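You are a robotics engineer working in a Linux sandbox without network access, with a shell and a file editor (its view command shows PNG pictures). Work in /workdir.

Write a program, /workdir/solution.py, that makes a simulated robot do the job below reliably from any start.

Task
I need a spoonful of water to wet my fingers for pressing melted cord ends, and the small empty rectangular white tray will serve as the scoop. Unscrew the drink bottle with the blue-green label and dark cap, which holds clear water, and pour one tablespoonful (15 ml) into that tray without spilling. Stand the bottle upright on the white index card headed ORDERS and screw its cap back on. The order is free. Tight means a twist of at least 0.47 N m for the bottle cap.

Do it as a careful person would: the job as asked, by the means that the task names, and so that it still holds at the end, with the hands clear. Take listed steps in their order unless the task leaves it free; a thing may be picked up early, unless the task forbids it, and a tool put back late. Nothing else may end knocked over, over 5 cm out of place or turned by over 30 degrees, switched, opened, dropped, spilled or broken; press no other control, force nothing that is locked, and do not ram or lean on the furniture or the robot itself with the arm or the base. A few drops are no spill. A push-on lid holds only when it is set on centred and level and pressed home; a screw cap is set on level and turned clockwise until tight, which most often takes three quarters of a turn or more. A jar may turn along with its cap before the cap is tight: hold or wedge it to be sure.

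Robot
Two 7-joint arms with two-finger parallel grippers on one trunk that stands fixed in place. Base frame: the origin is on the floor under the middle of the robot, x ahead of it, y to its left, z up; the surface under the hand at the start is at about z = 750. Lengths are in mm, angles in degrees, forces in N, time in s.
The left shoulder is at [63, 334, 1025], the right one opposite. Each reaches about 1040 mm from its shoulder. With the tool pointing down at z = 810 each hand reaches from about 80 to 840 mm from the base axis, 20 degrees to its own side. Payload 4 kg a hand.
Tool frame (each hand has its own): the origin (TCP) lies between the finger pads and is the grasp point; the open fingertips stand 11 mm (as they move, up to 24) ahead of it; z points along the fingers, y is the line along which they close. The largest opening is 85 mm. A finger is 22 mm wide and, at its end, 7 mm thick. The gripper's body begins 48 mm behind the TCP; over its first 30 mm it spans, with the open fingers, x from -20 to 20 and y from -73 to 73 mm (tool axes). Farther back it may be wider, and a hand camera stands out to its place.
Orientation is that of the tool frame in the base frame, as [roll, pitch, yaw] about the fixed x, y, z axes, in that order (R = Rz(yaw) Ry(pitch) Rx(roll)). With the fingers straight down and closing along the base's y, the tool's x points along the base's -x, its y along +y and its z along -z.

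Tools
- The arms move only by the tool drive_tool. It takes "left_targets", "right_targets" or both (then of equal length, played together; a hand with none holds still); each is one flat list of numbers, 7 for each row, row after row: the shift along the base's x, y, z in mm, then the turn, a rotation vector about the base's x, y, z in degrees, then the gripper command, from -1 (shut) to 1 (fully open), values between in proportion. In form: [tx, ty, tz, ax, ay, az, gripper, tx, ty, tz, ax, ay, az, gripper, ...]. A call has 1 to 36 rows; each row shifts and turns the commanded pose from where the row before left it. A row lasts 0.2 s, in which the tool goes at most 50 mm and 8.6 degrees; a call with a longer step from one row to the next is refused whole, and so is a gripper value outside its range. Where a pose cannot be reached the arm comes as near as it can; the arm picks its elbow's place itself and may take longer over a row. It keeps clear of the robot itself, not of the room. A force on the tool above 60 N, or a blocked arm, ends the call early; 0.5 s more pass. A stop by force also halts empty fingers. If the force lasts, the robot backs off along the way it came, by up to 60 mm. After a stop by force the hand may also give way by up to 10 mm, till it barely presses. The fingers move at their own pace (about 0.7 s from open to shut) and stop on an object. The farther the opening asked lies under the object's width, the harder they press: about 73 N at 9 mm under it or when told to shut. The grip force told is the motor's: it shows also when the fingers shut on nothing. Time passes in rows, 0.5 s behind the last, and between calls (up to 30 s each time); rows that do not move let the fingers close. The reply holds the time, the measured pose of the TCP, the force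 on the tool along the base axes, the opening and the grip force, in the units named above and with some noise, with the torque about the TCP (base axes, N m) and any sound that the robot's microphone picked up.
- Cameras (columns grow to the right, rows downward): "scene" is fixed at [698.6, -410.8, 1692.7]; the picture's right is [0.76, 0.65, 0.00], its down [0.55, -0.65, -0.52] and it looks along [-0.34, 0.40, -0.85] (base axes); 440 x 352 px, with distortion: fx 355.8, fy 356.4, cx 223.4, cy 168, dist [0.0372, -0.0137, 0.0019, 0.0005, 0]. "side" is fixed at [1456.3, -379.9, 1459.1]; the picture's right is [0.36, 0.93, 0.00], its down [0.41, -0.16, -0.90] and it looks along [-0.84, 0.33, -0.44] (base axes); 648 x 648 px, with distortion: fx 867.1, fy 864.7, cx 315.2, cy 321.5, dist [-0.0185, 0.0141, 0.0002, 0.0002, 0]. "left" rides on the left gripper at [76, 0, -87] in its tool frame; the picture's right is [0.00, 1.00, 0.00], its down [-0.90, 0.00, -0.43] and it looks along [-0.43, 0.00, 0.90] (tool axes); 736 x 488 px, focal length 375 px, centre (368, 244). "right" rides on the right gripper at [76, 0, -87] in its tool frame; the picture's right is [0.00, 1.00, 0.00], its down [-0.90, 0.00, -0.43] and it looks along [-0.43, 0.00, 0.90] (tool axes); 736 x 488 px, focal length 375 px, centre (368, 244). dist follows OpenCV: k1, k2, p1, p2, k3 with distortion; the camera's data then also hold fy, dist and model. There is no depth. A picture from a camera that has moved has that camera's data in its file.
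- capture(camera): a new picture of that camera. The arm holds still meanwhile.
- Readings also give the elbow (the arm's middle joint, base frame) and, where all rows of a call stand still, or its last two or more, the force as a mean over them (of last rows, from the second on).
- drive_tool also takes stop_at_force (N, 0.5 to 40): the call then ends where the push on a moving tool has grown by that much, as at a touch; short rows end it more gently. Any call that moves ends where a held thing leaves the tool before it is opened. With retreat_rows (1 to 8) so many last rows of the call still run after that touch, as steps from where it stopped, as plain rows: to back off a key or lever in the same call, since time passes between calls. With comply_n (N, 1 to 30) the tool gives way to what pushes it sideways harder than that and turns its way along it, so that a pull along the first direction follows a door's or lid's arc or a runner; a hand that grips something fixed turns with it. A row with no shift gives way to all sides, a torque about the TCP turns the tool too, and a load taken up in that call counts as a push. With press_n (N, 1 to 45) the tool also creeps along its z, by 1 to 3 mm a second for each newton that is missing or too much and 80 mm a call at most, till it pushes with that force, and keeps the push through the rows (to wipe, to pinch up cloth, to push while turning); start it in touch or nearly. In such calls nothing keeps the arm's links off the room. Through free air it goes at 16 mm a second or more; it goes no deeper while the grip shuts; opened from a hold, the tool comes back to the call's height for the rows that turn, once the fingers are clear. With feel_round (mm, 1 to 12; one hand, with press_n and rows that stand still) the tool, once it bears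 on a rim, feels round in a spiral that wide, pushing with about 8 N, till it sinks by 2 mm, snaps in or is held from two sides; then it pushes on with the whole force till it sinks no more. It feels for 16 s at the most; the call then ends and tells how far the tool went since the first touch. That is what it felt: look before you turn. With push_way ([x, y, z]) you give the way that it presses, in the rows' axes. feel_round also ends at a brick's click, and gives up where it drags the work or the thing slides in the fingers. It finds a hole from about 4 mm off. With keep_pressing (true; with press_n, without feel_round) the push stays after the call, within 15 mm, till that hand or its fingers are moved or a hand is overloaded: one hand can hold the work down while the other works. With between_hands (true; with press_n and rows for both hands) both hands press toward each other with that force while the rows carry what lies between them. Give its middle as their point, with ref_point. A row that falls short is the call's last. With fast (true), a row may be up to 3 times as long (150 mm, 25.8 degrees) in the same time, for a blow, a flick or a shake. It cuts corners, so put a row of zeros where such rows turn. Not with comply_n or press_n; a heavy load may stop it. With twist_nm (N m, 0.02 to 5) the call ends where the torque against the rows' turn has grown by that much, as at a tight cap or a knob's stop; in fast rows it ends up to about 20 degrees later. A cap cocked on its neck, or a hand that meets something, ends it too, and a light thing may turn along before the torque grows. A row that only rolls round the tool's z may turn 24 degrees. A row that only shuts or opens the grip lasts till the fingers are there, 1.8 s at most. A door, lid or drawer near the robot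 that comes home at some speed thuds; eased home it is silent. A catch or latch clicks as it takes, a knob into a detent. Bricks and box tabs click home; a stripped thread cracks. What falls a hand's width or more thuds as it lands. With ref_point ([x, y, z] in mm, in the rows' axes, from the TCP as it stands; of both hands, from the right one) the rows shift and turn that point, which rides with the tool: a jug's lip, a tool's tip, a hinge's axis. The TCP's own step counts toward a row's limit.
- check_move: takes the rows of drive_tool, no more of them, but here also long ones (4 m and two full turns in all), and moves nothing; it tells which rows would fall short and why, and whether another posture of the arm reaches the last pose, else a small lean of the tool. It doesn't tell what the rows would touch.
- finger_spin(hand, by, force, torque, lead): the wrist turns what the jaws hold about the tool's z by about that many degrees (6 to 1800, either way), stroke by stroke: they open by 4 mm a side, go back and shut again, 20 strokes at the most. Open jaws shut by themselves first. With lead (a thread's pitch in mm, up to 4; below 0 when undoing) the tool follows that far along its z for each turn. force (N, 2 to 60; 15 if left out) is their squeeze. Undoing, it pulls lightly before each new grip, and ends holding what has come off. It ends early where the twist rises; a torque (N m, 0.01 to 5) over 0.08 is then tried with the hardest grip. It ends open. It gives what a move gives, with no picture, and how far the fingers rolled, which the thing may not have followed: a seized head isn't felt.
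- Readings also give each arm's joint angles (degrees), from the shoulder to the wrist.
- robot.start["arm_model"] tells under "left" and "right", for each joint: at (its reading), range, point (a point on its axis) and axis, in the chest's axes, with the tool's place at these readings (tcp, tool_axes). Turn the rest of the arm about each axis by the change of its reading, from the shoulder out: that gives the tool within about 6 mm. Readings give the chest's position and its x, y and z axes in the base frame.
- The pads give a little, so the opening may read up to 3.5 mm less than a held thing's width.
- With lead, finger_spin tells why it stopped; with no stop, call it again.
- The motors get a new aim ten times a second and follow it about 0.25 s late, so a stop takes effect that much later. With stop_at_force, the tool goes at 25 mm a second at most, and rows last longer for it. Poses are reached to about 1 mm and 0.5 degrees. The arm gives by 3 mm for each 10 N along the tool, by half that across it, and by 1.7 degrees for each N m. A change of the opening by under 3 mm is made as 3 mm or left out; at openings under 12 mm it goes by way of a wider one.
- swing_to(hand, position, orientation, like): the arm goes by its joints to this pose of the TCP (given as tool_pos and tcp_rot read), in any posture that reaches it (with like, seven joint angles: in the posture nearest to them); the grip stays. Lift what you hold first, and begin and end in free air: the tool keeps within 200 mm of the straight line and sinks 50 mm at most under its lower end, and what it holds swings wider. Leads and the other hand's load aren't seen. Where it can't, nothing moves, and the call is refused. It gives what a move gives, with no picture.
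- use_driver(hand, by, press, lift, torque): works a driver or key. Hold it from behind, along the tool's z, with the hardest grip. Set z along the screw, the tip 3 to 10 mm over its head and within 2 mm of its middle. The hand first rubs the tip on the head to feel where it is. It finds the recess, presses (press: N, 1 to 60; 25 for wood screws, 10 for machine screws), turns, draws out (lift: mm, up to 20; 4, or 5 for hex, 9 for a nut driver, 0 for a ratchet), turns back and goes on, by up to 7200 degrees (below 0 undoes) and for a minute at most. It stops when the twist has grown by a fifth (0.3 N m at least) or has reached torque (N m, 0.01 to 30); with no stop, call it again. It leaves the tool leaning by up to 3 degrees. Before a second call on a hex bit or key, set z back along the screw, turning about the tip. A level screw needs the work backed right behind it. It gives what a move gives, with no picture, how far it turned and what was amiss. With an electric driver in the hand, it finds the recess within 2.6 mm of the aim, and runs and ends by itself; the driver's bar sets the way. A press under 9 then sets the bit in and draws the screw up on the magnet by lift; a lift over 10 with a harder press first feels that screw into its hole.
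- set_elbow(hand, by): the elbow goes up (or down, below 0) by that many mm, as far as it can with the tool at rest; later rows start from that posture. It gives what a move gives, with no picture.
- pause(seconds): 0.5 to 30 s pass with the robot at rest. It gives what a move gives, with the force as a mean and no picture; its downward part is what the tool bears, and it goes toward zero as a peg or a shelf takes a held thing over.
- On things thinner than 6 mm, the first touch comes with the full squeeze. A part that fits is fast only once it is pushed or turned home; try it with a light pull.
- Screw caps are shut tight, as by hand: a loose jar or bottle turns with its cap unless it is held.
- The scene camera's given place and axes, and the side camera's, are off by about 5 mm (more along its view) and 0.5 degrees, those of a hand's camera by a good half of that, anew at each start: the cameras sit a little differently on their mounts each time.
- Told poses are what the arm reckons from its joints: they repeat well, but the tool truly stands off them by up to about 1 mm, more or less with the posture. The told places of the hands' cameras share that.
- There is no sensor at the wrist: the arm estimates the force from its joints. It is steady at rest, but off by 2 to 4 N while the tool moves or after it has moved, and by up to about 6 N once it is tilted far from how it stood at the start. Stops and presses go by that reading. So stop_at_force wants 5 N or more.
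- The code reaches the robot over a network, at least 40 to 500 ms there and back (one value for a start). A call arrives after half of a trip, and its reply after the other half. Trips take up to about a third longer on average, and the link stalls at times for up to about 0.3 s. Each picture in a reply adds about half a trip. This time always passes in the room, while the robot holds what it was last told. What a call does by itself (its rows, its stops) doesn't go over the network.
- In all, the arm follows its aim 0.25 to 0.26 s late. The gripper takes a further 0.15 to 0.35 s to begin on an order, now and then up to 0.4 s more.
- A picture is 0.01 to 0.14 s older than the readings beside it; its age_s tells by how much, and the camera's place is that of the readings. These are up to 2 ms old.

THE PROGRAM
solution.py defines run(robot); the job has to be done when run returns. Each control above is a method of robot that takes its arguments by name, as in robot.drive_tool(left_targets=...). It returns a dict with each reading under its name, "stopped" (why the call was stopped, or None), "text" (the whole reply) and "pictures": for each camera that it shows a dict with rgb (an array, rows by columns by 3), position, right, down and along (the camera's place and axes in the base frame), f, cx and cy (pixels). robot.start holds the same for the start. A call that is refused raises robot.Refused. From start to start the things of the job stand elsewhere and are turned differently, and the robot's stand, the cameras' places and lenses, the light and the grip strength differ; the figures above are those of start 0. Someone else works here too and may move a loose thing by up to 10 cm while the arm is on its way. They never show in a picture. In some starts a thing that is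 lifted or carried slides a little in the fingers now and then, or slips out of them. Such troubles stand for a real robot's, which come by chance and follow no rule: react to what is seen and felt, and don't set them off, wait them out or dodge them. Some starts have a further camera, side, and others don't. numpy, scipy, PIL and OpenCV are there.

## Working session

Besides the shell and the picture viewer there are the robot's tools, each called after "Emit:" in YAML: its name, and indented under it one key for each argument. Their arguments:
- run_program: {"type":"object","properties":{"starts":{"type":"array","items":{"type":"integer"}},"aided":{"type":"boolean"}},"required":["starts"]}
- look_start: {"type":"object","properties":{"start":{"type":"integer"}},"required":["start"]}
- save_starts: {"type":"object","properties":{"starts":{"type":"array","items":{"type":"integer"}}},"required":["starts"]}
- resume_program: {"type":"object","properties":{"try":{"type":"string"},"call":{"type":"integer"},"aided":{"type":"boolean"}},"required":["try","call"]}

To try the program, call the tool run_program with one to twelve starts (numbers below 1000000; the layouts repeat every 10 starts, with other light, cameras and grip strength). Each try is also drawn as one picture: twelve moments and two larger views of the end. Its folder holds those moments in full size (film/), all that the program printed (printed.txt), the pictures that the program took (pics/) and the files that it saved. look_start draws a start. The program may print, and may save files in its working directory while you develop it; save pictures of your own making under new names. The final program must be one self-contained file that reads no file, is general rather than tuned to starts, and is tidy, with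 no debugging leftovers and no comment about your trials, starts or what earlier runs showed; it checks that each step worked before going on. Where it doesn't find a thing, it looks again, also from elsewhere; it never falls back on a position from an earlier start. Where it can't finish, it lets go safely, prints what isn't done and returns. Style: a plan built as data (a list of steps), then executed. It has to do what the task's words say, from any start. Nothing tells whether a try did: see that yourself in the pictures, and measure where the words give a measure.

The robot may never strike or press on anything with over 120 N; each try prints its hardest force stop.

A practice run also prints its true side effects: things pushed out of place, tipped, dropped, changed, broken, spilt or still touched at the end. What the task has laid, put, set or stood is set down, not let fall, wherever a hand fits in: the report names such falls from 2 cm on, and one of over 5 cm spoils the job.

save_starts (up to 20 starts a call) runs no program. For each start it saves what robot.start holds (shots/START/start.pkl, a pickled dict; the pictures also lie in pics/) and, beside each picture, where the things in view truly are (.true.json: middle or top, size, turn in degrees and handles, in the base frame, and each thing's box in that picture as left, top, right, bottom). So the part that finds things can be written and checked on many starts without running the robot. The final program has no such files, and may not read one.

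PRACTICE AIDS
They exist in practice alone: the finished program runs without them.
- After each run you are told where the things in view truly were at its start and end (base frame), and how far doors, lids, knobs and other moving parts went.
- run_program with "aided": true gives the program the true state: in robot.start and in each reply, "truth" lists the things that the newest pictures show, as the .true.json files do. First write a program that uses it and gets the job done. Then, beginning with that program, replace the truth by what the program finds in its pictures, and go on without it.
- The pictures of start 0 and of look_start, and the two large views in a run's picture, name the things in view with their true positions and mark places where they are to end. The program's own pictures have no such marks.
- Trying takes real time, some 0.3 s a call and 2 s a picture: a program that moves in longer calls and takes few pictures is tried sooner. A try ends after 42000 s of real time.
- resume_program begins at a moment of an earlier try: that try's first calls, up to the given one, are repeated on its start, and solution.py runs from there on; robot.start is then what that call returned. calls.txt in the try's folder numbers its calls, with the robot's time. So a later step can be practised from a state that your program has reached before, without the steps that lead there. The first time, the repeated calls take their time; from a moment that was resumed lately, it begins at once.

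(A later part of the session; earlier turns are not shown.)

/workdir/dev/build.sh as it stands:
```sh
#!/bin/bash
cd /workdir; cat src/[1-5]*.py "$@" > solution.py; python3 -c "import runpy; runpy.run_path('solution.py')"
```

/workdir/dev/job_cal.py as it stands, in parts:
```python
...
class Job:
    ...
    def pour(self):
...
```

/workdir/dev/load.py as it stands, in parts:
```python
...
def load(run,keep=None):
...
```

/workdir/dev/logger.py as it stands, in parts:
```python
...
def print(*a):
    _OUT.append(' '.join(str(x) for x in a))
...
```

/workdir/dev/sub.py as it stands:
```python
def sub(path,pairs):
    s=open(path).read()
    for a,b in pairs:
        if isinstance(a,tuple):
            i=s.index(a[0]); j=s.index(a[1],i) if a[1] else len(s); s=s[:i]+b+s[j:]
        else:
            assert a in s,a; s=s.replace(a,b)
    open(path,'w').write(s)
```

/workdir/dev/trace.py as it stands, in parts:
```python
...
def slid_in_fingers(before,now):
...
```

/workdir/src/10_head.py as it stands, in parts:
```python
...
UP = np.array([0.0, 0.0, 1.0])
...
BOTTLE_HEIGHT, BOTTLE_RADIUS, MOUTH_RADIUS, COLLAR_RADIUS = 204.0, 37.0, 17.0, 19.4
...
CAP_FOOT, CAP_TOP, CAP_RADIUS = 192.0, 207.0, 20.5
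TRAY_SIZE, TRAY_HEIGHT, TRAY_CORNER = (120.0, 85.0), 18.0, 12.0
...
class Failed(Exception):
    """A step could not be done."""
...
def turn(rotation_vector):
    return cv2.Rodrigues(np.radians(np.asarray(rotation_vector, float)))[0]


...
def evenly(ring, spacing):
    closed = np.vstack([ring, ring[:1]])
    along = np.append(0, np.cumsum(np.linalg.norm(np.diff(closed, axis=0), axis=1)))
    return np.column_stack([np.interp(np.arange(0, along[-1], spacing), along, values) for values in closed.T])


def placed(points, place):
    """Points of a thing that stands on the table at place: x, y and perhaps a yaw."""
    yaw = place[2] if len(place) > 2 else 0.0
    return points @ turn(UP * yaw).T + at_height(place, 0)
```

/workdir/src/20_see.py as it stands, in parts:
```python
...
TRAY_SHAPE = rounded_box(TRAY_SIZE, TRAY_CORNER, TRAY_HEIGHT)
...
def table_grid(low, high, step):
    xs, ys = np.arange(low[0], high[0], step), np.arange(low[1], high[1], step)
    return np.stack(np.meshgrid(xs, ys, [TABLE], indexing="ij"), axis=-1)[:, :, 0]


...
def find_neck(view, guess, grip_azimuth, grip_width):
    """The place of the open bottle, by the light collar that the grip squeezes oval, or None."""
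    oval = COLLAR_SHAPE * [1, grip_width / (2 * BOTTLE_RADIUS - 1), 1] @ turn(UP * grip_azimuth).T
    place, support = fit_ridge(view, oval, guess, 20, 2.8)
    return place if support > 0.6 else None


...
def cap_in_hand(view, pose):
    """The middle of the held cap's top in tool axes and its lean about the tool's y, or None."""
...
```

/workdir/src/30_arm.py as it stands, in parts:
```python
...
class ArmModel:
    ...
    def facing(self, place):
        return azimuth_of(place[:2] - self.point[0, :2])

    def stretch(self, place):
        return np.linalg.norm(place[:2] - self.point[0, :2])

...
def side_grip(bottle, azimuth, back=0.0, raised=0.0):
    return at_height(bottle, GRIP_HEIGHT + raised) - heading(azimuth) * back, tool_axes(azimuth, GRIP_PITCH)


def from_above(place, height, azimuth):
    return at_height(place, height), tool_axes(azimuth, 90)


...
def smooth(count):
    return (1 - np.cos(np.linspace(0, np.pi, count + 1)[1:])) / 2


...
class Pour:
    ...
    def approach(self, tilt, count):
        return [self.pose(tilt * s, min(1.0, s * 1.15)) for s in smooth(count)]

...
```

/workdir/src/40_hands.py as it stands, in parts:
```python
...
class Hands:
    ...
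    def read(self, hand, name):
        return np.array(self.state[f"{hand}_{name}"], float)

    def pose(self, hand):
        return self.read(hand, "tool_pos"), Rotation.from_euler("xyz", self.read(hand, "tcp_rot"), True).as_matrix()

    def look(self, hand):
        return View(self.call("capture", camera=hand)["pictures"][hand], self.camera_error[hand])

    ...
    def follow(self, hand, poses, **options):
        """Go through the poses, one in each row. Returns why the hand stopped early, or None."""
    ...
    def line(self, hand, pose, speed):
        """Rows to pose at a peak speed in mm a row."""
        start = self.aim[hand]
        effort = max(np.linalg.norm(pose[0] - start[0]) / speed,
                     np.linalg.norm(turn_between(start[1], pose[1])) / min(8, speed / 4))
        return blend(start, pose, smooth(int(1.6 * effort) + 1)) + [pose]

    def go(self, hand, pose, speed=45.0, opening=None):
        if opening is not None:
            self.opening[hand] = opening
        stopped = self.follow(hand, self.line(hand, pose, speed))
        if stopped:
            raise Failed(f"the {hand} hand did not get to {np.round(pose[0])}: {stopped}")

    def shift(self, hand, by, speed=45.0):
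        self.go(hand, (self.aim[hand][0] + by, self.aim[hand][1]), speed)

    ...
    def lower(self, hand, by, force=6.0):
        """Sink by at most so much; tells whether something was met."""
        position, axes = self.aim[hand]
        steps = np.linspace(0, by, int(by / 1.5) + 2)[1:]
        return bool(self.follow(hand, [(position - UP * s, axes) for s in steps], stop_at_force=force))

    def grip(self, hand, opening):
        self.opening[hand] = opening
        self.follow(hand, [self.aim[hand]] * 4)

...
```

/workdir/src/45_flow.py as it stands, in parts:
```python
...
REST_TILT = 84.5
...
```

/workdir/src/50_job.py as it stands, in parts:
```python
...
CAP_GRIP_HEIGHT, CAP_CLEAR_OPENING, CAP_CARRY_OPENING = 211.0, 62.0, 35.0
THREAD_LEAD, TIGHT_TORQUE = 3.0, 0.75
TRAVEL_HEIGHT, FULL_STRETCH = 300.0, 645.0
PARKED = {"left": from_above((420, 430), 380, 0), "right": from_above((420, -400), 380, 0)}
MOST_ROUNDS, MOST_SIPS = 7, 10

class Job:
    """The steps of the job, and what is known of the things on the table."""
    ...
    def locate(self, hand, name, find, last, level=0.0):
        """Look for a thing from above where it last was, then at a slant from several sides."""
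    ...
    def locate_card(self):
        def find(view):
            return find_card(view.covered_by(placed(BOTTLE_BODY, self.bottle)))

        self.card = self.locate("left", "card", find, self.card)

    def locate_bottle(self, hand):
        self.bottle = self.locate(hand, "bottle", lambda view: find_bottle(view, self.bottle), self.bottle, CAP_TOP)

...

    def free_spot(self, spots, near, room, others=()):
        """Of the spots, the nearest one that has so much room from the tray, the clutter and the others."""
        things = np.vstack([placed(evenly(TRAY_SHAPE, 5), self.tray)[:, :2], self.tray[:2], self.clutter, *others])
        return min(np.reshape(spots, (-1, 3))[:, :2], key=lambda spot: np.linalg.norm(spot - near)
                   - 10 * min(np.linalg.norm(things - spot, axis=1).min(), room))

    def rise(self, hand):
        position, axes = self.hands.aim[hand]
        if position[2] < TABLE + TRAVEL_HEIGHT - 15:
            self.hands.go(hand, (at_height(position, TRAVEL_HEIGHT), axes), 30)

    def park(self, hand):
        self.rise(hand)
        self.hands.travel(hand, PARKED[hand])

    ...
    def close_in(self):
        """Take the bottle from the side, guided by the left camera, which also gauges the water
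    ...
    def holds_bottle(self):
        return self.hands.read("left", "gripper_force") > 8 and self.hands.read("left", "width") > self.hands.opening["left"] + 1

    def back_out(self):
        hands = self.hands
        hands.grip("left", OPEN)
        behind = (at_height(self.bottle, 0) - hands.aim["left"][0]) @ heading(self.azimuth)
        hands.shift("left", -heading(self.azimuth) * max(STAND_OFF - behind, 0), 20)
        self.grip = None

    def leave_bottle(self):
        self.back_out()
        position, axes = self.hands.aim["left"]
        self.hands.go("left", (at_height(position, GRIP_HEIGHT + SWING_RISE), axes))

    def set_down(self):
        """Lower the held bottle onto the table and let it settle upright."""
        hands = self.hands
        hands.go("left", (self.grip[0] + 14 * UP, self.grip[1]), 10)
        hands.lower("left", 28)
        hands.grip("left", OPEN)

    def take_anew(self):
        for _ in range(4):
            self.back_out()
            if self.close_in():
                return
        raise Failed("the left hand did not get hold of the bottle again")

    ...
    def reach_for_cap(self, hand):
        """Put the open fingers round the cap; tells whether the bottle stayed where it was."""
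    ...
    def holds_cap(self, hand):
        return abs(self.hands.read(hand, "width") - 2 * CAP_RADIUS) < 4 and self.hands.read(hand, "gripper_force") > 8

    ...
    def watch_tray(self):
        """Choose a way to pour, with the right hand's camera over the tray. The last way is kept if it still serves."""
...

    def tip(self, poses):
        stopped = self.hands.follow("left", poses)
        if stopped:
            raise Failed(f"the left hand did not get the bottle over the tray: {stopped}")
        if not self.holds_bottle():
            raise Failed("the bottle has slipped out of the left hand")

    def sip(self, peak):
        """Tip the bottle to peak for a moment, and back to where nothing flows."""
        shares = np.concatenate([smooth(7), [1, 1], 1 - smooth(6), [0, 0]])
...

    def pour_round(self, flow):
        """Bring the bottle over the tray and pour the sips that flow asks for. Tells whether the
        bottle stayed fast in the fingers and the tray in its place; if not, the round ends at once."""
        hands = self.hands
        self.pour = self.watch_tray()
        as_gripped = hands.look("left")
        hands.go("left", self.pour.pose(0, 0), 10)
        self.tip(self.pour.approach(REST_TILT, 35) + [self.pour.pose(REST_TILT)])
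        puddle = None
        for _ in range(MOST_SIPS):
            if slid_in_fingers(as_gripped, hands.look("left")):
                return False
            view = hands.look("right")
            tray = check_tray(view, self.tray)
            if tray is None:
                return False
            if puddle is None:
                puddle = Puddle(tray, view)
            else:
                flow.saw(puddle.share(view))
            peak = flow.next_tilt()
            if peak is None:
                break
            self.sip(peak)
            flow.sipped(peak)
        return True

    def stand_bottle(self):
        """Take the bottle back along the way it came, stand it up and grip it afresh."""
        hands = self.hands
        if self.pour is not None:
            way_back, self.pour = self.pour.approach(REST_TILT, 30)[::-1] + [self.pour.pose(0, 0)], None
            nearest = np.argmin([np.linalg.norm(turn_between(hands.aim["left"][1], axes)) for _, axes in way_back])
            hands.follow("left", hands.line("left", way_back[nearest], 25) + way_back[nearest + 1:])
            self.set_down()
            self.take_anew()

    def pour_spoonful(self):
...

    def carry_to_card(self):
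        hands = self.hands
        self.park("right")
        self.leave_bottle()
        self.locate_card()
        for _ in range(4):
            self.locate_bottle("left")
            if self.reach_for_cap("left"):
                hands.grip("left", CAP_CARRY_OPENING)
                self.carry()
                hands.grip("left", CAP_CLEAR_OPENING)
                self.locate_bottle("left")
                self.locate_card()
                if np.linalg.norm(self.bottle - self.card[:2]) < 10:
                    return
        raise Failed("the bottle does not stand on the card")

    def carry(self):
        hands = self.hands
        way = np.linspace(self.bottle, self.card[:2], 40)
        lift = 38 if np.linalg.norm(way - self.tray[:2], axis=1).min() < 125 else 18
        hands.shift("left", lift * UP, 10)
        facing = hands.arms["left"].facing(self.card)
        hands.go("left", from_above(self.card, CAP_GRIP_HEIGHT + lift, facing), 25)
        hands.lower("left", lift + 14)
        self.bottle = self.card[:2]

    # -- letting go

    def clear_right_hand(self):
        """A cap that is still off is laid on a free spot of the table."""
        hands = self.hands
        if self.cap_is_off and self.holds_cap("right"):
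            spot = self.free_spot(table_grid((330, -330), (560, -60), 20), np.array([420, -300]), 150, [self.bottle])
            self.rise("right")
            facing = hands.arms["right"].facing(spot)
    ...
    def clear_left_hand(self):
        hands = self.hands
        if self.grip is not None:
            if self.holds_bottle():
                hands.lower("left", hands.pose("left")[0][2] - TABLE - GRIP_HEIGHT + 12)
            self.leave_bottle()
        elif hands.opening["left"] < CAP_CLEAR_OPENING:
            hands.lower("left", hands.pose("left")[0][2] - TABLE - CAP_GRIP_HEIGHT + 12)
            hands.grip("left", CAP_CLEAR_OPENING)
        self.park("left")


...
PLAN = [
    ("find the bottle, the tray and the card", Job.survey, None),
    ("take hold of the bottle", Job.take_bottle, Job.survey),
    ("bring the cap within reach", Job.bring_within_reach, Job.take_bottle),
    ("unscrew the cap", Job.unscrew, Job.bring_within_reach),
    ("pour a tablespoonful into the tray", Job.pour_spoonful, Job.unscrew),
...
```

```bash
cd /workdir
python3 - <<'EOF'
import json,glob
exec(''.join(open(f).read() for f in ('src/10_head.py','src/20_see.py')))
for s in range(10):
    th={t['name']:t for f in glob.glob(f'shots/{s}/pics/*.true.json') for t in json.load(open(f))['things'] if 'size' in t and t['centre'][0]<800}
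    B=np.array(th['sports drink bottle']['centre'][:2]); T=[*th['bead tray']['centre'][:2],th['bead tray']['yaw']]; C=np.array(th['index card']['centre'][:2])
    rim=placed(evenly(TRAY_SHAPE,5),T)[:,:2]; d=np.linalg.norm(np.linspace(B,C,40)[:,None]-rim,axis=-1).min(1)
    print(s,B,C,'room %.0f at %d, ends %.0f %.0f'%(d.min(),d.argmin(),d[0],d[-1]))
EOF
sed -n '/# -- holding the bottle/,/# -- the cap/p' src/50_job.py
```

```text
0 [522. -91.] [421. 361.] room 96 at 0, ends 96 557
1 [520.  50.] [452. 343.] room 191 at 0, ends 191 428
2 [501.  56.] [416. 293.] room 102 at 0, ends 102 328
3 [490. -19.] [370. 280.] room 254 at 0, ends 254 488
4 [532. -56.] [367.  30.] room 108 at 0, ends 108 229
5 [ 511. -101.] [420. 321.] room 151 at 0, ends 151 579
6 [496. 129.] [310. 253.] room 174 at 13, ends 190 225
7 [540. 141.] [415. 443.] room 151 at 0, ends 151 355
8 [542. -49.] [459. 321.] room 188 at 0, ends 188 478
9 [494.  22.] [286.  25.] room 80 at 6, ends 85 186
    # -- holding the bottle

    def take_bottle(self):
        hands = self.hands
        self.park("left")
        for _ in range(4):
            self.locate_bottle("right")
            self.azimuth, joints = plan_grip(hands.arms["left"], self.bottle, self.clutter)
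            self.label_errors.clear()
            hands.swing("left", side_grip(self.bottle, self.azimuth, STAND_OFF, SWING_RISE), joints)
            if self.bottle_is_still_there("right") and self.close_in() and self.bottle_is_still_there("right"):
                return
            self.leave_bottle()
        raise Failed("the left hand got no hold of the bottle")

    def close_in(self):
        """Take the bottle from the side, guided by the left camera, which also gauges the water
        from two distances. Its error along the way is learnt while the cap still shows the true place.
        Tells whether the bottle stayed in its place and is held."""
        hands, way, water = self.hands, heading(self.azimuth)[:2], {}
        self.grip = side_grip(self.bottle, self.azimuth)
        for back in (STAND_OFF, 100, 55):
            hands.go("left", side_grip(self.bottle, self.azimuth, back), 25)
            view = hands.look("left")
            label = find_label(view)
            if label is not None:
                error = self.label_errors.setdefault(back, np.clip((label[:2] - self.bottle) @ way, -8, 8))
                last, self.bottle = self.bottle, label[:2] - error * way
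                if np.linalg.norm(self.bottle - last) > 15:
                    return False
                water[back] = water_in_bottle(view, label)
        if not water:
            return False
        self.water = np.array([water.get(STAND_OFF), water.get(100)], float)
        for back in (55, 0):
            hands.go("left", side_grip(self.bottle, self.azimuth, back), 12)
            hands.trim("left", side_grip(self.bottle, self.azimuth, back))
        return self.squeeze()

    def squeeze(self, force=HOLD_FORCES[0]):
        """Close the left hand no farther than that force needs, since the bottle is thin."""
        hands = self.hands
        for self.hold in range(self.hold, len(HOLD_OPENINGS)):
            hands.grip("left", 68)
            hands.grip("left", HOLD_OPENINGS[self.hold])
            if hands.read("left", "gripper_force") > force:
                break
        self.grip = hands.pose("left")
        return self.holds_bottle()

    def holds_bottle(self):
        return self.hands.read("left", "gripper_force") > 8 and self.hands.read("left", "width") > self.hands.opening["left"] + 1

    def back_out(self):
        hands = self.hands
        hands.grip("left", OPEN)
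        behind = (at_height(self.bottle, 0) - hands.aim["left"][0]) @ heading(self.azimuth)
        hands.shift("left", -heading(self.azimuth) * max(STAND_OFF - behind, 0), 20)
        self.grip = None

    def leave_bottle(self):
        self.back_out()
        position, axes = self.hands.aim["left"]
        self.hands.go("left", (at_height(position, GRIP_HEIGHT + SWING_RISE), axes))

    def set_down(self):
        """Lower the held bottle onto the table and let it settle upright."""
        hands = self.hands
        hands.go("left", (self.grip[0] + 14 * UP, self.grip[1]), 10)
        hands.lower("left", 28)
        hands.grip("left", OPEN)

    def take_anew(self):
        for _ in range(4):
            self.back_out()
            if self.close_in():
                return
        raise Failed("the left hand did not get hold of the bottle again")

    def bring_within_reach(self):
        """Move the bottle, if need be, to a free spot where either hand can reach its cap from above."""
        hands = self.hands
        if all(arm.stretch(self.bottle) < FULL_STRETCH for arm in hands.arms.values()):
            return
        spots = [spot for spot in table_grid((380, -120), (560, 130), 10).reshape(-1, 3)
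                 if all(arm.stretch(spot) < FULL_STRETCH - 25 for arm in hands.arms.values())]
        self.tray = self.locate("right", "tray", find_tray, self.tray)
        spot = self.free_spot(spots, self.bottle, BOTTLE_RADIUS + 35)
        hands.shift("left", CARRY_HEIGHT * UP, 10)
        hands.shift("left", np.append(spot - self.bottle, 0), 20)
        self.bottle, self.grip = spot, side_grip(spot, self.azimuth)
        self.set_down()
        self.take_anew()
        self.locate_bottle("right")

    # -- the cap
```

```bash
cd /workdir && python3 - <<'EOF'
import sys; sys.path.insert(0,'dev')
from sub import sub
sub('src/40_hands.py',[
("    def shift(self, hand",'''    def bear(self, hand, poses, speed):
        """Carry something through the poses, in straight lines. Tells whether nothing stopped the hand."""
        return not any(self.follow(hand, self.line(hand, pose, speed)) for pose in poses)

    def shift(self, hand'''),
])
sub('src/50_job.py',[
(("    def set_down(self):","    # -- the cap"),'''    def set_down(self):
        """Lower the bottle onto the table, let it settle upright and grip it afresh.
        If it has slipped out, it is sought under the hand."""
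        hands = self.hands
        if self.holds_bottle():
            hands.go("left", (self.grip[0] + 14 * UP, self.grip[1]), 10)
            hands.lower("left", 28)
        else:
            self.bottle = hands.pose("left")[0][:2]
        for _ in range(4):
            self.back_out()
            if self.close_in():
                return
        raise Failed("the left hand did not get hold of the bottle again")

    def bring_within_reach(self):
        """Move the bottle, if need be, to a free spot where either hand can reach its cap from above."""
        hands = self.hands
        spots = [spot for spot in table_grid((380, -120), (560, 130), 10).reshape(-1, 3)
                 if all(arm.stretch(spot) < FULL_STRETCH - 25 for arm in hands.arms.values())]
        for _ in range(4):
            if all(arm.stretch(self.bottle) < FULL_STRETCH for arm in hands.arms.values()):
                return
            self.tray = self.locate("right", "tray", find_tray, self.tray)
            spot = self.free_spot(spots, self.bottle, BOTTLE_RADIUS + 35)
            lift = self.lift_for(spot)
            hands.bear("left", [side_grip(place, self.azimuth, 0, lift) for place in (self.bottle, spot)], 12)
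            self.bottle, self.grip = spot, side_grip(spot, self.azimuth)
            self.set_down()
            self.locate_bottle("right")
        raise Failed("the bottle stays too far away")

'''),
(("    def free_spot(self","    def rise("),'''    def room_at(self, spots, others=()):
        """How far each spot lies from the tray, the clutter and the others."""
        things = np.vstack([placed(evenly(TRAY_SHAPE, 5), self.tray)[:, :2], self.tray[:2], self.clutter, *others])
        return np.linalg.norm(spots[:, None] - things, axis=-1).min(axis=1)

    def free_spot(self, spots, near, room, others=()):
        """Of the spots, the nearest one that has so much room."""
        spots = np.reshape(spots, (-1, 3))[:, :2]
        return spots[np.argmin(np.linalg.norm(spots - near, axis=1) - 10 * np.minimum(self.room_at(spots, others), room))]

    def lift_for(self, spot):
        """How high the bottle is carried to a spot: low, so that it stays on its foot if it slips out."""
        is_free = self.room_at(np.linspace(self.bottle, spot, 40)).min() > BOTTLE_RADIUS + 15
        return LOW_LIFT if is_free else LOW_LIFT + TRAY_HEIGHT

'''),
("TRAVEL_HEIGHT, FULL_STRETCH = 300.0, 645.0","TRAVEL_HEIGHT, LOW_LIFT, FULL_STRETCH = 300.0, 12.0, 645.0"),
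(("    def tip(self, poses):","    def pour_round"),'''    def tip(self, poses):
        return not self.hands.follow("left", poses) and self.holds_bottle()

    def sip(self, peak):
        """Tip the bottle to peak for a moment, and back to where nothing flows."""
        shares = np.concatenate([smooth(7), [1, 1], 1 - smooth(6), [0, 0]])
        return self.tip([self.pour.pose(REST_TILT + (peak - REST_TILT) * s) for s in shares])

'''),
("""        hands.go("left", self.pour.pose(0, 0), 10)
        self.tip(self.pour.approach(REST_TILT, 35) + [self.pour.pose(REST_TILT)])
        puddle = None
        for _ in range(MOST_SIPS):
            if slid_in_fingers(as_gripped, hands.look("left")):
""","""        followed = (self.tip(hands.line("left", self.pour.pose(0, 0), 10))
                    and self.tip(self.pour.approach(REST_TILT, 35) + [self.pour.pose(REST_TILT)]))
        puddle = None
        for _ in range(MOST_SIPS):
            if not followed or slid_in_fingers(as_gripped, hands.look("left")):
"""),
("            self.sip(peak)\n","            followed = self.sip(peak)\n"),
("""            hands.follow("left", hands.line("left", way_back[nearest], 25) + way_back[nearest + 1:])
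            self.set_down()
            self.take_anew()
""","""            if self.holds_bottle():
                hands.follow("left", hands.line("left", way_back[nearest], 25) + way_back[nearest + 1:])
            self.set_down()
        if not self.holds_bottle():
            raise Failed("the bottle is no longer in the left hand")
"""),
("MOST_ROUNDS, MOST_SIPS = 7, 10","MOST_ROUNDS, MOST_SIPS, MOST_CARRIES = 9, 10, 8"),
(("    def carry_to_card(self):","    # -- letting go"),'''    def carry_to_card(self):
        self.park("right")
        self.leave_bottle()
        for _ in range(MOST_CARRIES):
            self.locate_card()
            self.locate_bottle("left")
            along, across = abs((self.bottle - self.card[:2]) @ turn(UP * self.card[2])[:2, :2])
            if along < 20 and across < 9:
                return
            if self.reach_for_cap("left"):
                self.carry()
        raise Failed("the bottle does not stand on the card")

    def carry(self):
        """Carry the bottle by its cap to the card. If it slips out, the hand rises clear before it opens."""
        hands, lift = self.hands, self.lift_for(self.card[:2])
        hands.grip("left", CAP_CARRY_OPENING)
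        way = [from_above(place, CAP_GRIP_HEIGHT + lift, hands.arms["left"].facing(place)) for place in (self.bottle, self.card)]
        hands.bear("left", way, 14)
        if self.holds_cap("left"):
            hands.lower("left", lift + 14)
        else:
            self.rise("left")
        hands.grip("left", CAP_CLEAR_OPENING)
        self.bottle = hands.pose("left")[0][:2]

'''),
])
EOF
cat > dev/cap_exp.py <<'EOF'

def _exp(self):
    H=self.hands
    for k in range(5):
        self.way=None; self.watch_tray(); print('cap',cap_in_hand(H.look('right'),H.pose('right')))
        self.locate("right", "neck", lambda view: find_neck(view, self.bottle, self.azimuth, H.read("left", "width")),self.bottle, CAP_TOP)
    for k in range(4):
        self.pour=self.watch_tray(); g=H.look('left'); ok=self.tip(H.line("left", self.pour.pose(0, 0), 10)) and self.tip([self.pour.pose(0,s) for s in 0.5*np.sin(np.linspace(0,2*np.pi,60))**2])
        print('side carry',ok,slid_in_fingers(g,H.look('left'))); self.stand_bottle()
PLAN[4]=('exp',_exp,Job.unscrew)
EOF
dev/build.sh dev/cap_exp.py dev/trace.py dev/logger.py
```

```text
(no output)
```

Emit:
run_program:
  starts: [77,73,57,31]
  aided: true

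```text
start 77: the program ran to its end; ended at 608 s after 256 calls; force stops 0; side effects: blue drink/cap is still touched; picture: runs/014_start77/film.png
truly, at the start (base frame, mm): sports drink bottle middle [540.0, 141.0, 852.0], turned 52.0 degrees; bead tray middle [378.0, 26.0, 759.0], turned 139.0 degrees; index card middle [415.0, 443.0, 751.0], turned -133.0 degrees; bottle cap middle [540.0, 141.0, 950.0], turned 52.0 degrees
truly, at the end (base frame, mm): sports drink bottle middle [501.0, 96.0, 852.0], turned 65.0 degrees; bead tray middle [378.0, 26.0, 759.0], turned 139.0 degrees; index card middle [415.0, 443.0, 751.0], turned -133.0 degrees; bottle cap middle [511.0, 80.0, 1036.0], turned -136.0 degrees; shaker lid middle [677.0, 235.0, 831.0], turned -52.0 degrees; shaker lid middle [706.0, 198.0, 831.0], turned -70.0 degrees; pepper dial middle [676.0, 236.0, 830.0], turned to 90.0 degrees (shut 0.0, open 90.0); salt dial middle [707.0, 198.0, 830.0], turned to 0.0 degrees (shut 0.0, open 90.0); paracord middle [630.0, 153.0, 753.0]; pepper shaker middle [677.0, 235.0, 791.0], turned -52.0 degrees; salt shaker middle [706.0, 198.0, 791.0], turned -70.0 degrees; left sunglasses arm middle [746.0, 26.0, 773.0], turned to -0.0 degrees (shut 0.0, open 82.0); right sunglasses arm middle [761.0, -94.0, 773.0], turned to 0.0 degrees (shut 0.0, open 90.0); paracord offcut middle [566.0, 526.0, 752.0]; sunglasses middle [820.0, -24.0, 771.0], turned -82.0 degrees; bottle cap middle [902.0, -90.0, 950.0], turned -80.0 degrees
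truly, parts that move: pepper dial turns from 0 (shut) to 90 (open) degrees: 90 at the start, 90 to 90 on the way, 90 at the end; salt dial turns from 0 (shut) to 90 (open) degrees: 0 at the start, 0 to 0 on the way, 0 at the end; left sunglasses arm turns from 0 (shut) to 82 (open) degrees: -0 at the start, -0 to -0 on the way, -0 at the end; right sunglasses arm turns from 0 (shut) to 90 (open) degrees: 0 at the start, 0 to 0 on the way, 0 at the end; gas lever slides from 0 (shut) to 3 (open) mm: -0 at the start, -0 to -0 on the way, -0 at the end; spark wheel turns from 0 (shut) to 360 (open) degrees: 0 at the start, 0 to 0 on the way, 0 at the end

start 73: the program ran to its end; ended at 493 s after 218 calls; force stops 0; side effects: none; picture: runs/014_start73/film.png
truly, at the start (base frame, mm): sports drink bottle middle [490.0, -19.0, 852.0], turned 40.0 degrees; bead tray middle [295.0, -270.0, 759.0], turned 64.0 degrees; index card middle [370.0, 280.0, 751.0], turned -89.0 degrees; bottle cap middle [490.0, -19.0, 950.0], turned 40.0 degrees; shaker lid middle [627.0, 185.0, 831.0], turned -52.0 degrees; pepper dial middle [626.0, 186.0, 830.0], turned to 90.0 degrees (shut 0.0, open 90.0); shaker lid middle [656.0, 148.0, 831.0], turned -70.0 degrees; salt dial middle [657.0, 148.0, 830.0], turned to 0.0 degrees (shut 0.0, open 90.0); paracord middle [603.0, -365.0, 753.0]; pepper shaker middle [627.0, 185.0, 791.0], turned -52.0 degrees; right sunglasses arm middle [711.0, -144.0, 773.0], turned to 0.0 degrees (shut 0.0, open 90.0); beaded sleeve middle [674.0, -301.0, 758.0], turned 130.0 degrees; lighter middle [679.0, -297.0, 758.0], turned 130.0 degrees; spark wheel middle [705.0, -272.0, 758.0], turned to 0.0 degrees (shut 0.0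, open 360.0); salt shaker middle [656.0, 148.0, 791.0], turned -70.0 degrees; paracord middle [580.0, 103.0, 753.0]
truly, at the end (base frame, mm): sports drink bottle middle [488.0, -39.0, 852.0], turned 45.0 degrees; bead tray middle [295.0, -270.0, 759.0], turned 64.0 degrees; index card middle [370.0, 280.0, 751.0], turned -89.0 degrees; paracord offcut middle [516.0, 476.0, 752.0]; paracord offcut middle [521.0, -506.0, 752.0]; paracord middle [603.0, -365.0, 753.0]; bottle cap middle [418.0, -168.0, 757.0], turned -108.0 degrees; shaker lid middle [627.0, 185.0, 831.0], turned -52.0 degrees; pepper dial middle [626.0, 186.0, 830.0], turned to 90.0 degrees (shut 0.0, open 90.0)
truly, parts that move: pepper dial turns from 0 (shut) to 90 (open) degrees: 90 at the start, 90 to 90 on the way, 90 at the end; salt dial turns from 0 (shut) to 90 (open) degrees: 0 at the start, 0 to 0 on the way, 0 at the end; right sunglasses arm turns from 0 (shut) to 90 (open) degrees: 0 at the start, 0 to 0 on the way, 0 at the end; spark wheel turns from 0 (shut) to 360 (open) degrees: 0 at the start, 0 to 0 on the way, 0 at the end; left sunglasses arm turns from 0 (shut) to 82 (open) degrees: -0 at the start, -0 to -0 on the way, -0 at the end; gas lever slides from 0 (shut) to 3 (open) mm: -0 at the start, -0 to -0 on the way, -0 at the end

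start 57: the program ran to its end; ended at 575 s after 273 calls; force stops 0; side effects: none; picture: runs/014_start57/film.png
truly, at the start (base frame, mm): sports drink bottle middle [540.0, 141.0, 852.0], turned 52.0 degrees; bead tray middle [378.0, 26.0, 759.0], turned 139.0 degrees; index card middle [415.0, 443.0, 751.0], turned -133.0 degrees; bottle cap middle [540.0, 141.0, 950.0], turned 52.0 degrees; shaker lid middle [677.0, 235.0, 831.0], turned -52.0 degrees; pepper dial middle [676.0, 236.0, 830.0], turned to 90.0 degrees (shut 0.0, open 90.0); paracord middle [630.0, 153.0, 753.0]
truly, at the end (base frame, mm): sports drink bottle middle [414.0, 445.0, 854.0], turned 111.0 degrees; bead tray middle [378.0, 26.0, 759.0], turned 139.0 degrees; index card middle [415.0, 443.0, 751.0], turned -133.0 degrees; bottle cap middle [414.0, 445.0, 952.0], turned -13.0 degrees; paracord offcut middle [571.0, -456.0, 752.0]; paracord offcut middle [566.0, 526.0, 752.0]; shaker lid middle [677.0, 235.0, 831.0], turned -52.0 degrees; pepper dial middle [676.0, 236.0, 830.0], turned to 90.0 degrees (shut 0.0, open 90.0)
truly, parts that move: pepper dial turns from 0 (shut) to 90 (open) degrees: 90 at the start, 90 to 90 on the way, 90 at the end; salt dial turns from 0 (shut) to 90 (open) degrees: 0 at the start, 0 to 0 on the way, 0 at the end; left sunglasses arm turns from 0 (shut) to 82 (open) degrees: -0 at the start, -0 to -0 on the way, -0 at the end; right sunglasses arm turns from 0 (shut) to 90 (open) degrees: 0 at the start, 0 to 0 on the way, 0 at the end; spark wheel turns from 0 (shut) to 360 (open) degrees: 0 at the start, 0 to 0 on the way, 0 at the end; gas lever slides from 0 (shut) to 3 (open) mm: -0 at the start, -0 to -0 on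 the way, -0 at the end

start 31: the program ran to its end; ended at 563 s after 245 calls; force stops 0; side effects: none; picture: runs/014_start31/film.png
truly, at the start (base frame, mm): sports drink bottle middle [520.0, 50.0, 852.0], turned -57.0 degrees; bead tray middle [332.0, -115.0, 759.0], turned 159.0 degrees; index card middle [452.0, 343.0, 751.0], turned -115.0 degrees; bottle cap middle [520.0, 50.0, 950.0], turned -57.0 degrees; shaker lid middle [677.0, 135.0, 831.0], turned -52.0 degrees; pepper dial middle [676.0, 136.0, 830.0], turned to 90.0 degrees (shut 0.0, open 90.0)
truly, at the end (base frame, mm): sports drink bottle middle [452.0, 343.0, 854.0], turned -34.0 degrees; bead tray middle [332.0, -115.0, 759.0], turned 159.0 degrees; index card middle [452.0, 343.0, 751.0], turned -115.0 degrees; bottle cap middle [452.0, 343.0, 952.0], turned -122.0 degrees; paracord offcut middle [566.0, 426.0, 752.0]; paracord offcut middle [571.0, -556.0, 752.0]; paracord middle [653.0, -415.0, 753.0]
truly, parts that move: pepper dial turns from 0 (shut) to 90 (open) degrees: 90 at the start, 90 to 90 on the way, 90 at the end; salt dial turns from 0 (shut) to 90 (open) degrees: 0 at the start, 0 to 0 on the way, 0 at the end; left sunglasses arm turns from 0 (shut) to 82 (open) degrees: -0 at the start, -0 to -0 on the way, -0 at the end; right sunglasses arm turns from 0 (shut) to 90 (open) degrees: 0 at the start, 0 to 0 on the way, 0 at the end
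```

```bash
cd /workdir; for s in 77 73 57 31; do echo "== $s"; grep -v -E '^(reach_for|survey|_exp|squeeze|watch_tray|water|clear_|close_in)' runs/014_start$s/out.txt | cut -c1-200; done
```

```text
== 77
take_bottle t=108 ->  | bottle [540.7 140.2] L 65.6/27 R 85.3/0
bring_within_reach t=150 ->  | bottle [501.8  98. ] L 65.6/25 R 85.3/0
spin -720 it has come off its thread and is still held | -360.0 strokes: 3 z 220.20000000000005
unscrew t=188 ->  | bottle [502.3  98.7] L 64.8/18 R 40.8/57
cap (array([-2.98494815, -0.39412573,  8.06597933]), np.float64(0.30853989733995224))
cap (array([-1.16178981, -0.75269761,  7.6160158 ]), np.float64(-1.8432666537997129))
cap (array([-1.49535275, -0.85140787,  6.26157566]), np.float64(-2.114799103216492))
cap (array([-2.84239189, -0.36208477,  3.94730304]), np.float64(-0.3484090711154506))
cap (array([-2.85694591, -0.62552038,  0.75770138]), np.float64(0.0027194611029338154))
  slid False 0/0.98 0/0.96
side carry True False
  slid False 0/0.98 0/0.95
side carry True False
  slid True 12/0.31 29/0.44
side carry True True
  slid True 22/0.59 14/0.55
side carry True True
stand_bottle t=508 ->  | bottle [503.4  92.6] L 64.5/22 R 40.5/54
set_cap_on t=542 -> False | bottle [503.1  91.8] L 65.1/26 R 40.0/53
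set_cap_on t=575 -> False | bottle [504.3  89.8] L 64.8/26 R 40.0/53
Not done: screw the cap on tight: the right hand did not get to [509.  87. 963.]: it fell short
Not done: stand the bottle on the card: an earlier step failed
Not done: clear the right hand: the right hand did not get to [ 511.   84. 1050.]: it fell short
== 73
take_bottle t=96 ->  | bottle [489.5 -19.6] L 65.2/34 R 85.2/0
bring_within_reach t=96 ->  | bottle [489.5 -19.6] L 65.2/34 R 85.2/0
spin -720 it has come off its thread and is still held | -370.0 strokes: 3 z 220.70000000000005
unscrew t=134 ->  | bottle [490.2 -18.8] L 64.4/30 R 40.4/76
cap (array([-2.48317718,  0.55094385,  2.21732456]), np.float64(-0.4695624363378062))
cap (array([-2.79094209,  0.63328563, -0.90630443]), np.float64(-0.05775991121628621))
cap (array([ -2.66657852,   0.77201878, -20.08345565]), np.float64(0.025052256726334987))
cap None
cap None
  slid True 10/0.38 25/0.72
side carry True True
  slid False 0/1.00 0/0.96
side carry True False
  slid False 0/0.99 0/0.96
side carry True False
  slid False 2/0.29 2/0.09
side carry True False
stand_bottle t=438 ->  | bottle [488.2 -40.1] L 64.4/28 R 44.8/57
Not done: screw the cap on tight: the cap is no longer in the right hand
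Not done: stand the bottle on the card: an earlier step failed
== 57
take_bottle t=96 ->  | bottle [540.3 140.6] L 65.6/28 R 85.2/0
bring_within_reach t=130 ->  | bottle [501.6  97.1] L 65.6/28 R 85.2/0
spin -720 it has come off its thread and is still held | -360.0 strokes: 3 z 220.20000000000005
unscrew t=167 ->  | bottle [502.4  97.3] L 64.8/21 R 40.8/71
cap (array([-0.68760552,  0.49199833,  6.93779936]), np.float64(-2.490623686109865))
cap (array([-1.56309204,  0.2303517 ,  7.20496953]), np.float64(-0.51995540503618))
cap (array([-1.48726242,  0.40851818,  6.848601  ]), np.float64(-0.6458318758771615))
cap (array([-0.14376689,  0.60711701,  6.10887096]), np.float64(-2.3512018883293297))
cap (array([-1.2986904 ,  0.56798223,  1.81374172]), np.float64(-1.2222334664001608))
  slid False 0/1.00 0/0.99
side carry True False
  slid False 0/0.99 0/0.97
side carry True False
  slid True 16/0.51 35/0.49
side carry True True
  slid False 0/0.99 0/0.98
side carry True False
stand_bottle t=429 ->  | bottle [498.1  91.4] L 64.0/26 R 40.4/69
set_cap_on t=461 -> True | bottle [499.3  85.2] L 64.8/30 R 40.4/68
spin 900 the twist at the wrist rose to the torque asked for | 270.0 strokes: 4 z 209.5
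screw_on t=507 ->  | bottle [500.8  89.2] L 64.0/26 R 62.0/0
carry t=568 ->  | bottle [414.3 444.6] L 62.4/0 R 62.0/0
carry_to_card t=572 ->  | bottle [412.2 445.7] L 62.4/0 R 62.0/0
== 31
take_bottle t=102 ->  | bottle [519.6  47. ] L 66.0/30 R 85.2/0
bring_within_reach t=102 ->  | bottle [519.6  47. ] L 66.0/30 R 85.2/0
spin -720 it has come off its thread and is still held | -360.0 strokes: 3 z 219.20000000000005
unscrew t=140 ->  | bottle [519.7  46.8] L 66.0/30 R 40.4/65
cap (array([-0.95145664, -0.87176588,  3.10119167]), np.float64(1.0136156821700175))
cap (array([-1.58047951, -1.05734941,  4.00246844]), np.float64(-2.0105960323654184))
cap (array([-1.77674426, -0.68293184, -3.13770449]), np.float64(0.20402127197155057))
cap (array([-1.73427118, -1.13915615, -3.25468273]), np.float64(0.11168118514496854))
cap (array([-2.02814731, -0.89139142, -6.70159351]), np.float64(-0.11744228112360683))
  slid False 0/0.99 0/0.96
side carry True False
  slid True 12/0.33 8/0.49
side carry True True
  slid True 5/0.36 15/0.43
side carry True True
  slid True 8/0.36 20/0.50
side carry True True
stand_bottle t=451 ->  | bottle [519.7  39.5] L 64.8/24 R 40.0/63
set_cap_on t=463 -> True | bottle [518.7  38.7] L 65.2/29 R 40.0/63
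spin 900 the twist at the wrist rose to the torque asked for | 260.0 strokes: 4 z 208.5
screw_on t=506 ->  | bottle [519.2  40.2] L 64.8/25 R 62.4/0
carry t=555 ->  | bottle [452.1 342.7] L 62.4/0 R 62.4/0
carry_to_card t=560 ->  | bottle [452.9 342.8] L 62.4/0 R 62.4/0
```

```bash
cd /workdir && wc -l src/* && cat dev/build.sh && ls runs
```

```text
   81 src/10_head.py
  483 src/20_see.py
  206 src/30_arm.py
  122 src/40_hands.py
   71 src/45_flow.py
  446 src/50_job.py
 1409 total
#!/bin/bash
cd /workdir; cat src/[1-5]*.py "$@" > solution.py; python3 -c "import runpy; runpy.run_path('solution.py')"
002_start0
003_start0
004_start0
005_start0
006_start21
006_start22
006_start23
006_start24
006_start26
006_start27
007_start31
007_start36
007_start38
008_start40
008_start41
008_start43
008_start45
008_start46
009_start50
009_start51
009_start52
009_start53
009_start54
009_start55
009_start57
009_start58
009_start59
010_start60
010_start61
010_start62
010_start63
010_start64
010_start65
010_start66
010_start67
010_start68
010_start69
011_start70
011_start71
011_start73
011_start75
011_start76
011_start77
012_start51
012_start73
012_start77
013_start51
013_start77
014_start31
014_start57
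014_start73
014_start77
```

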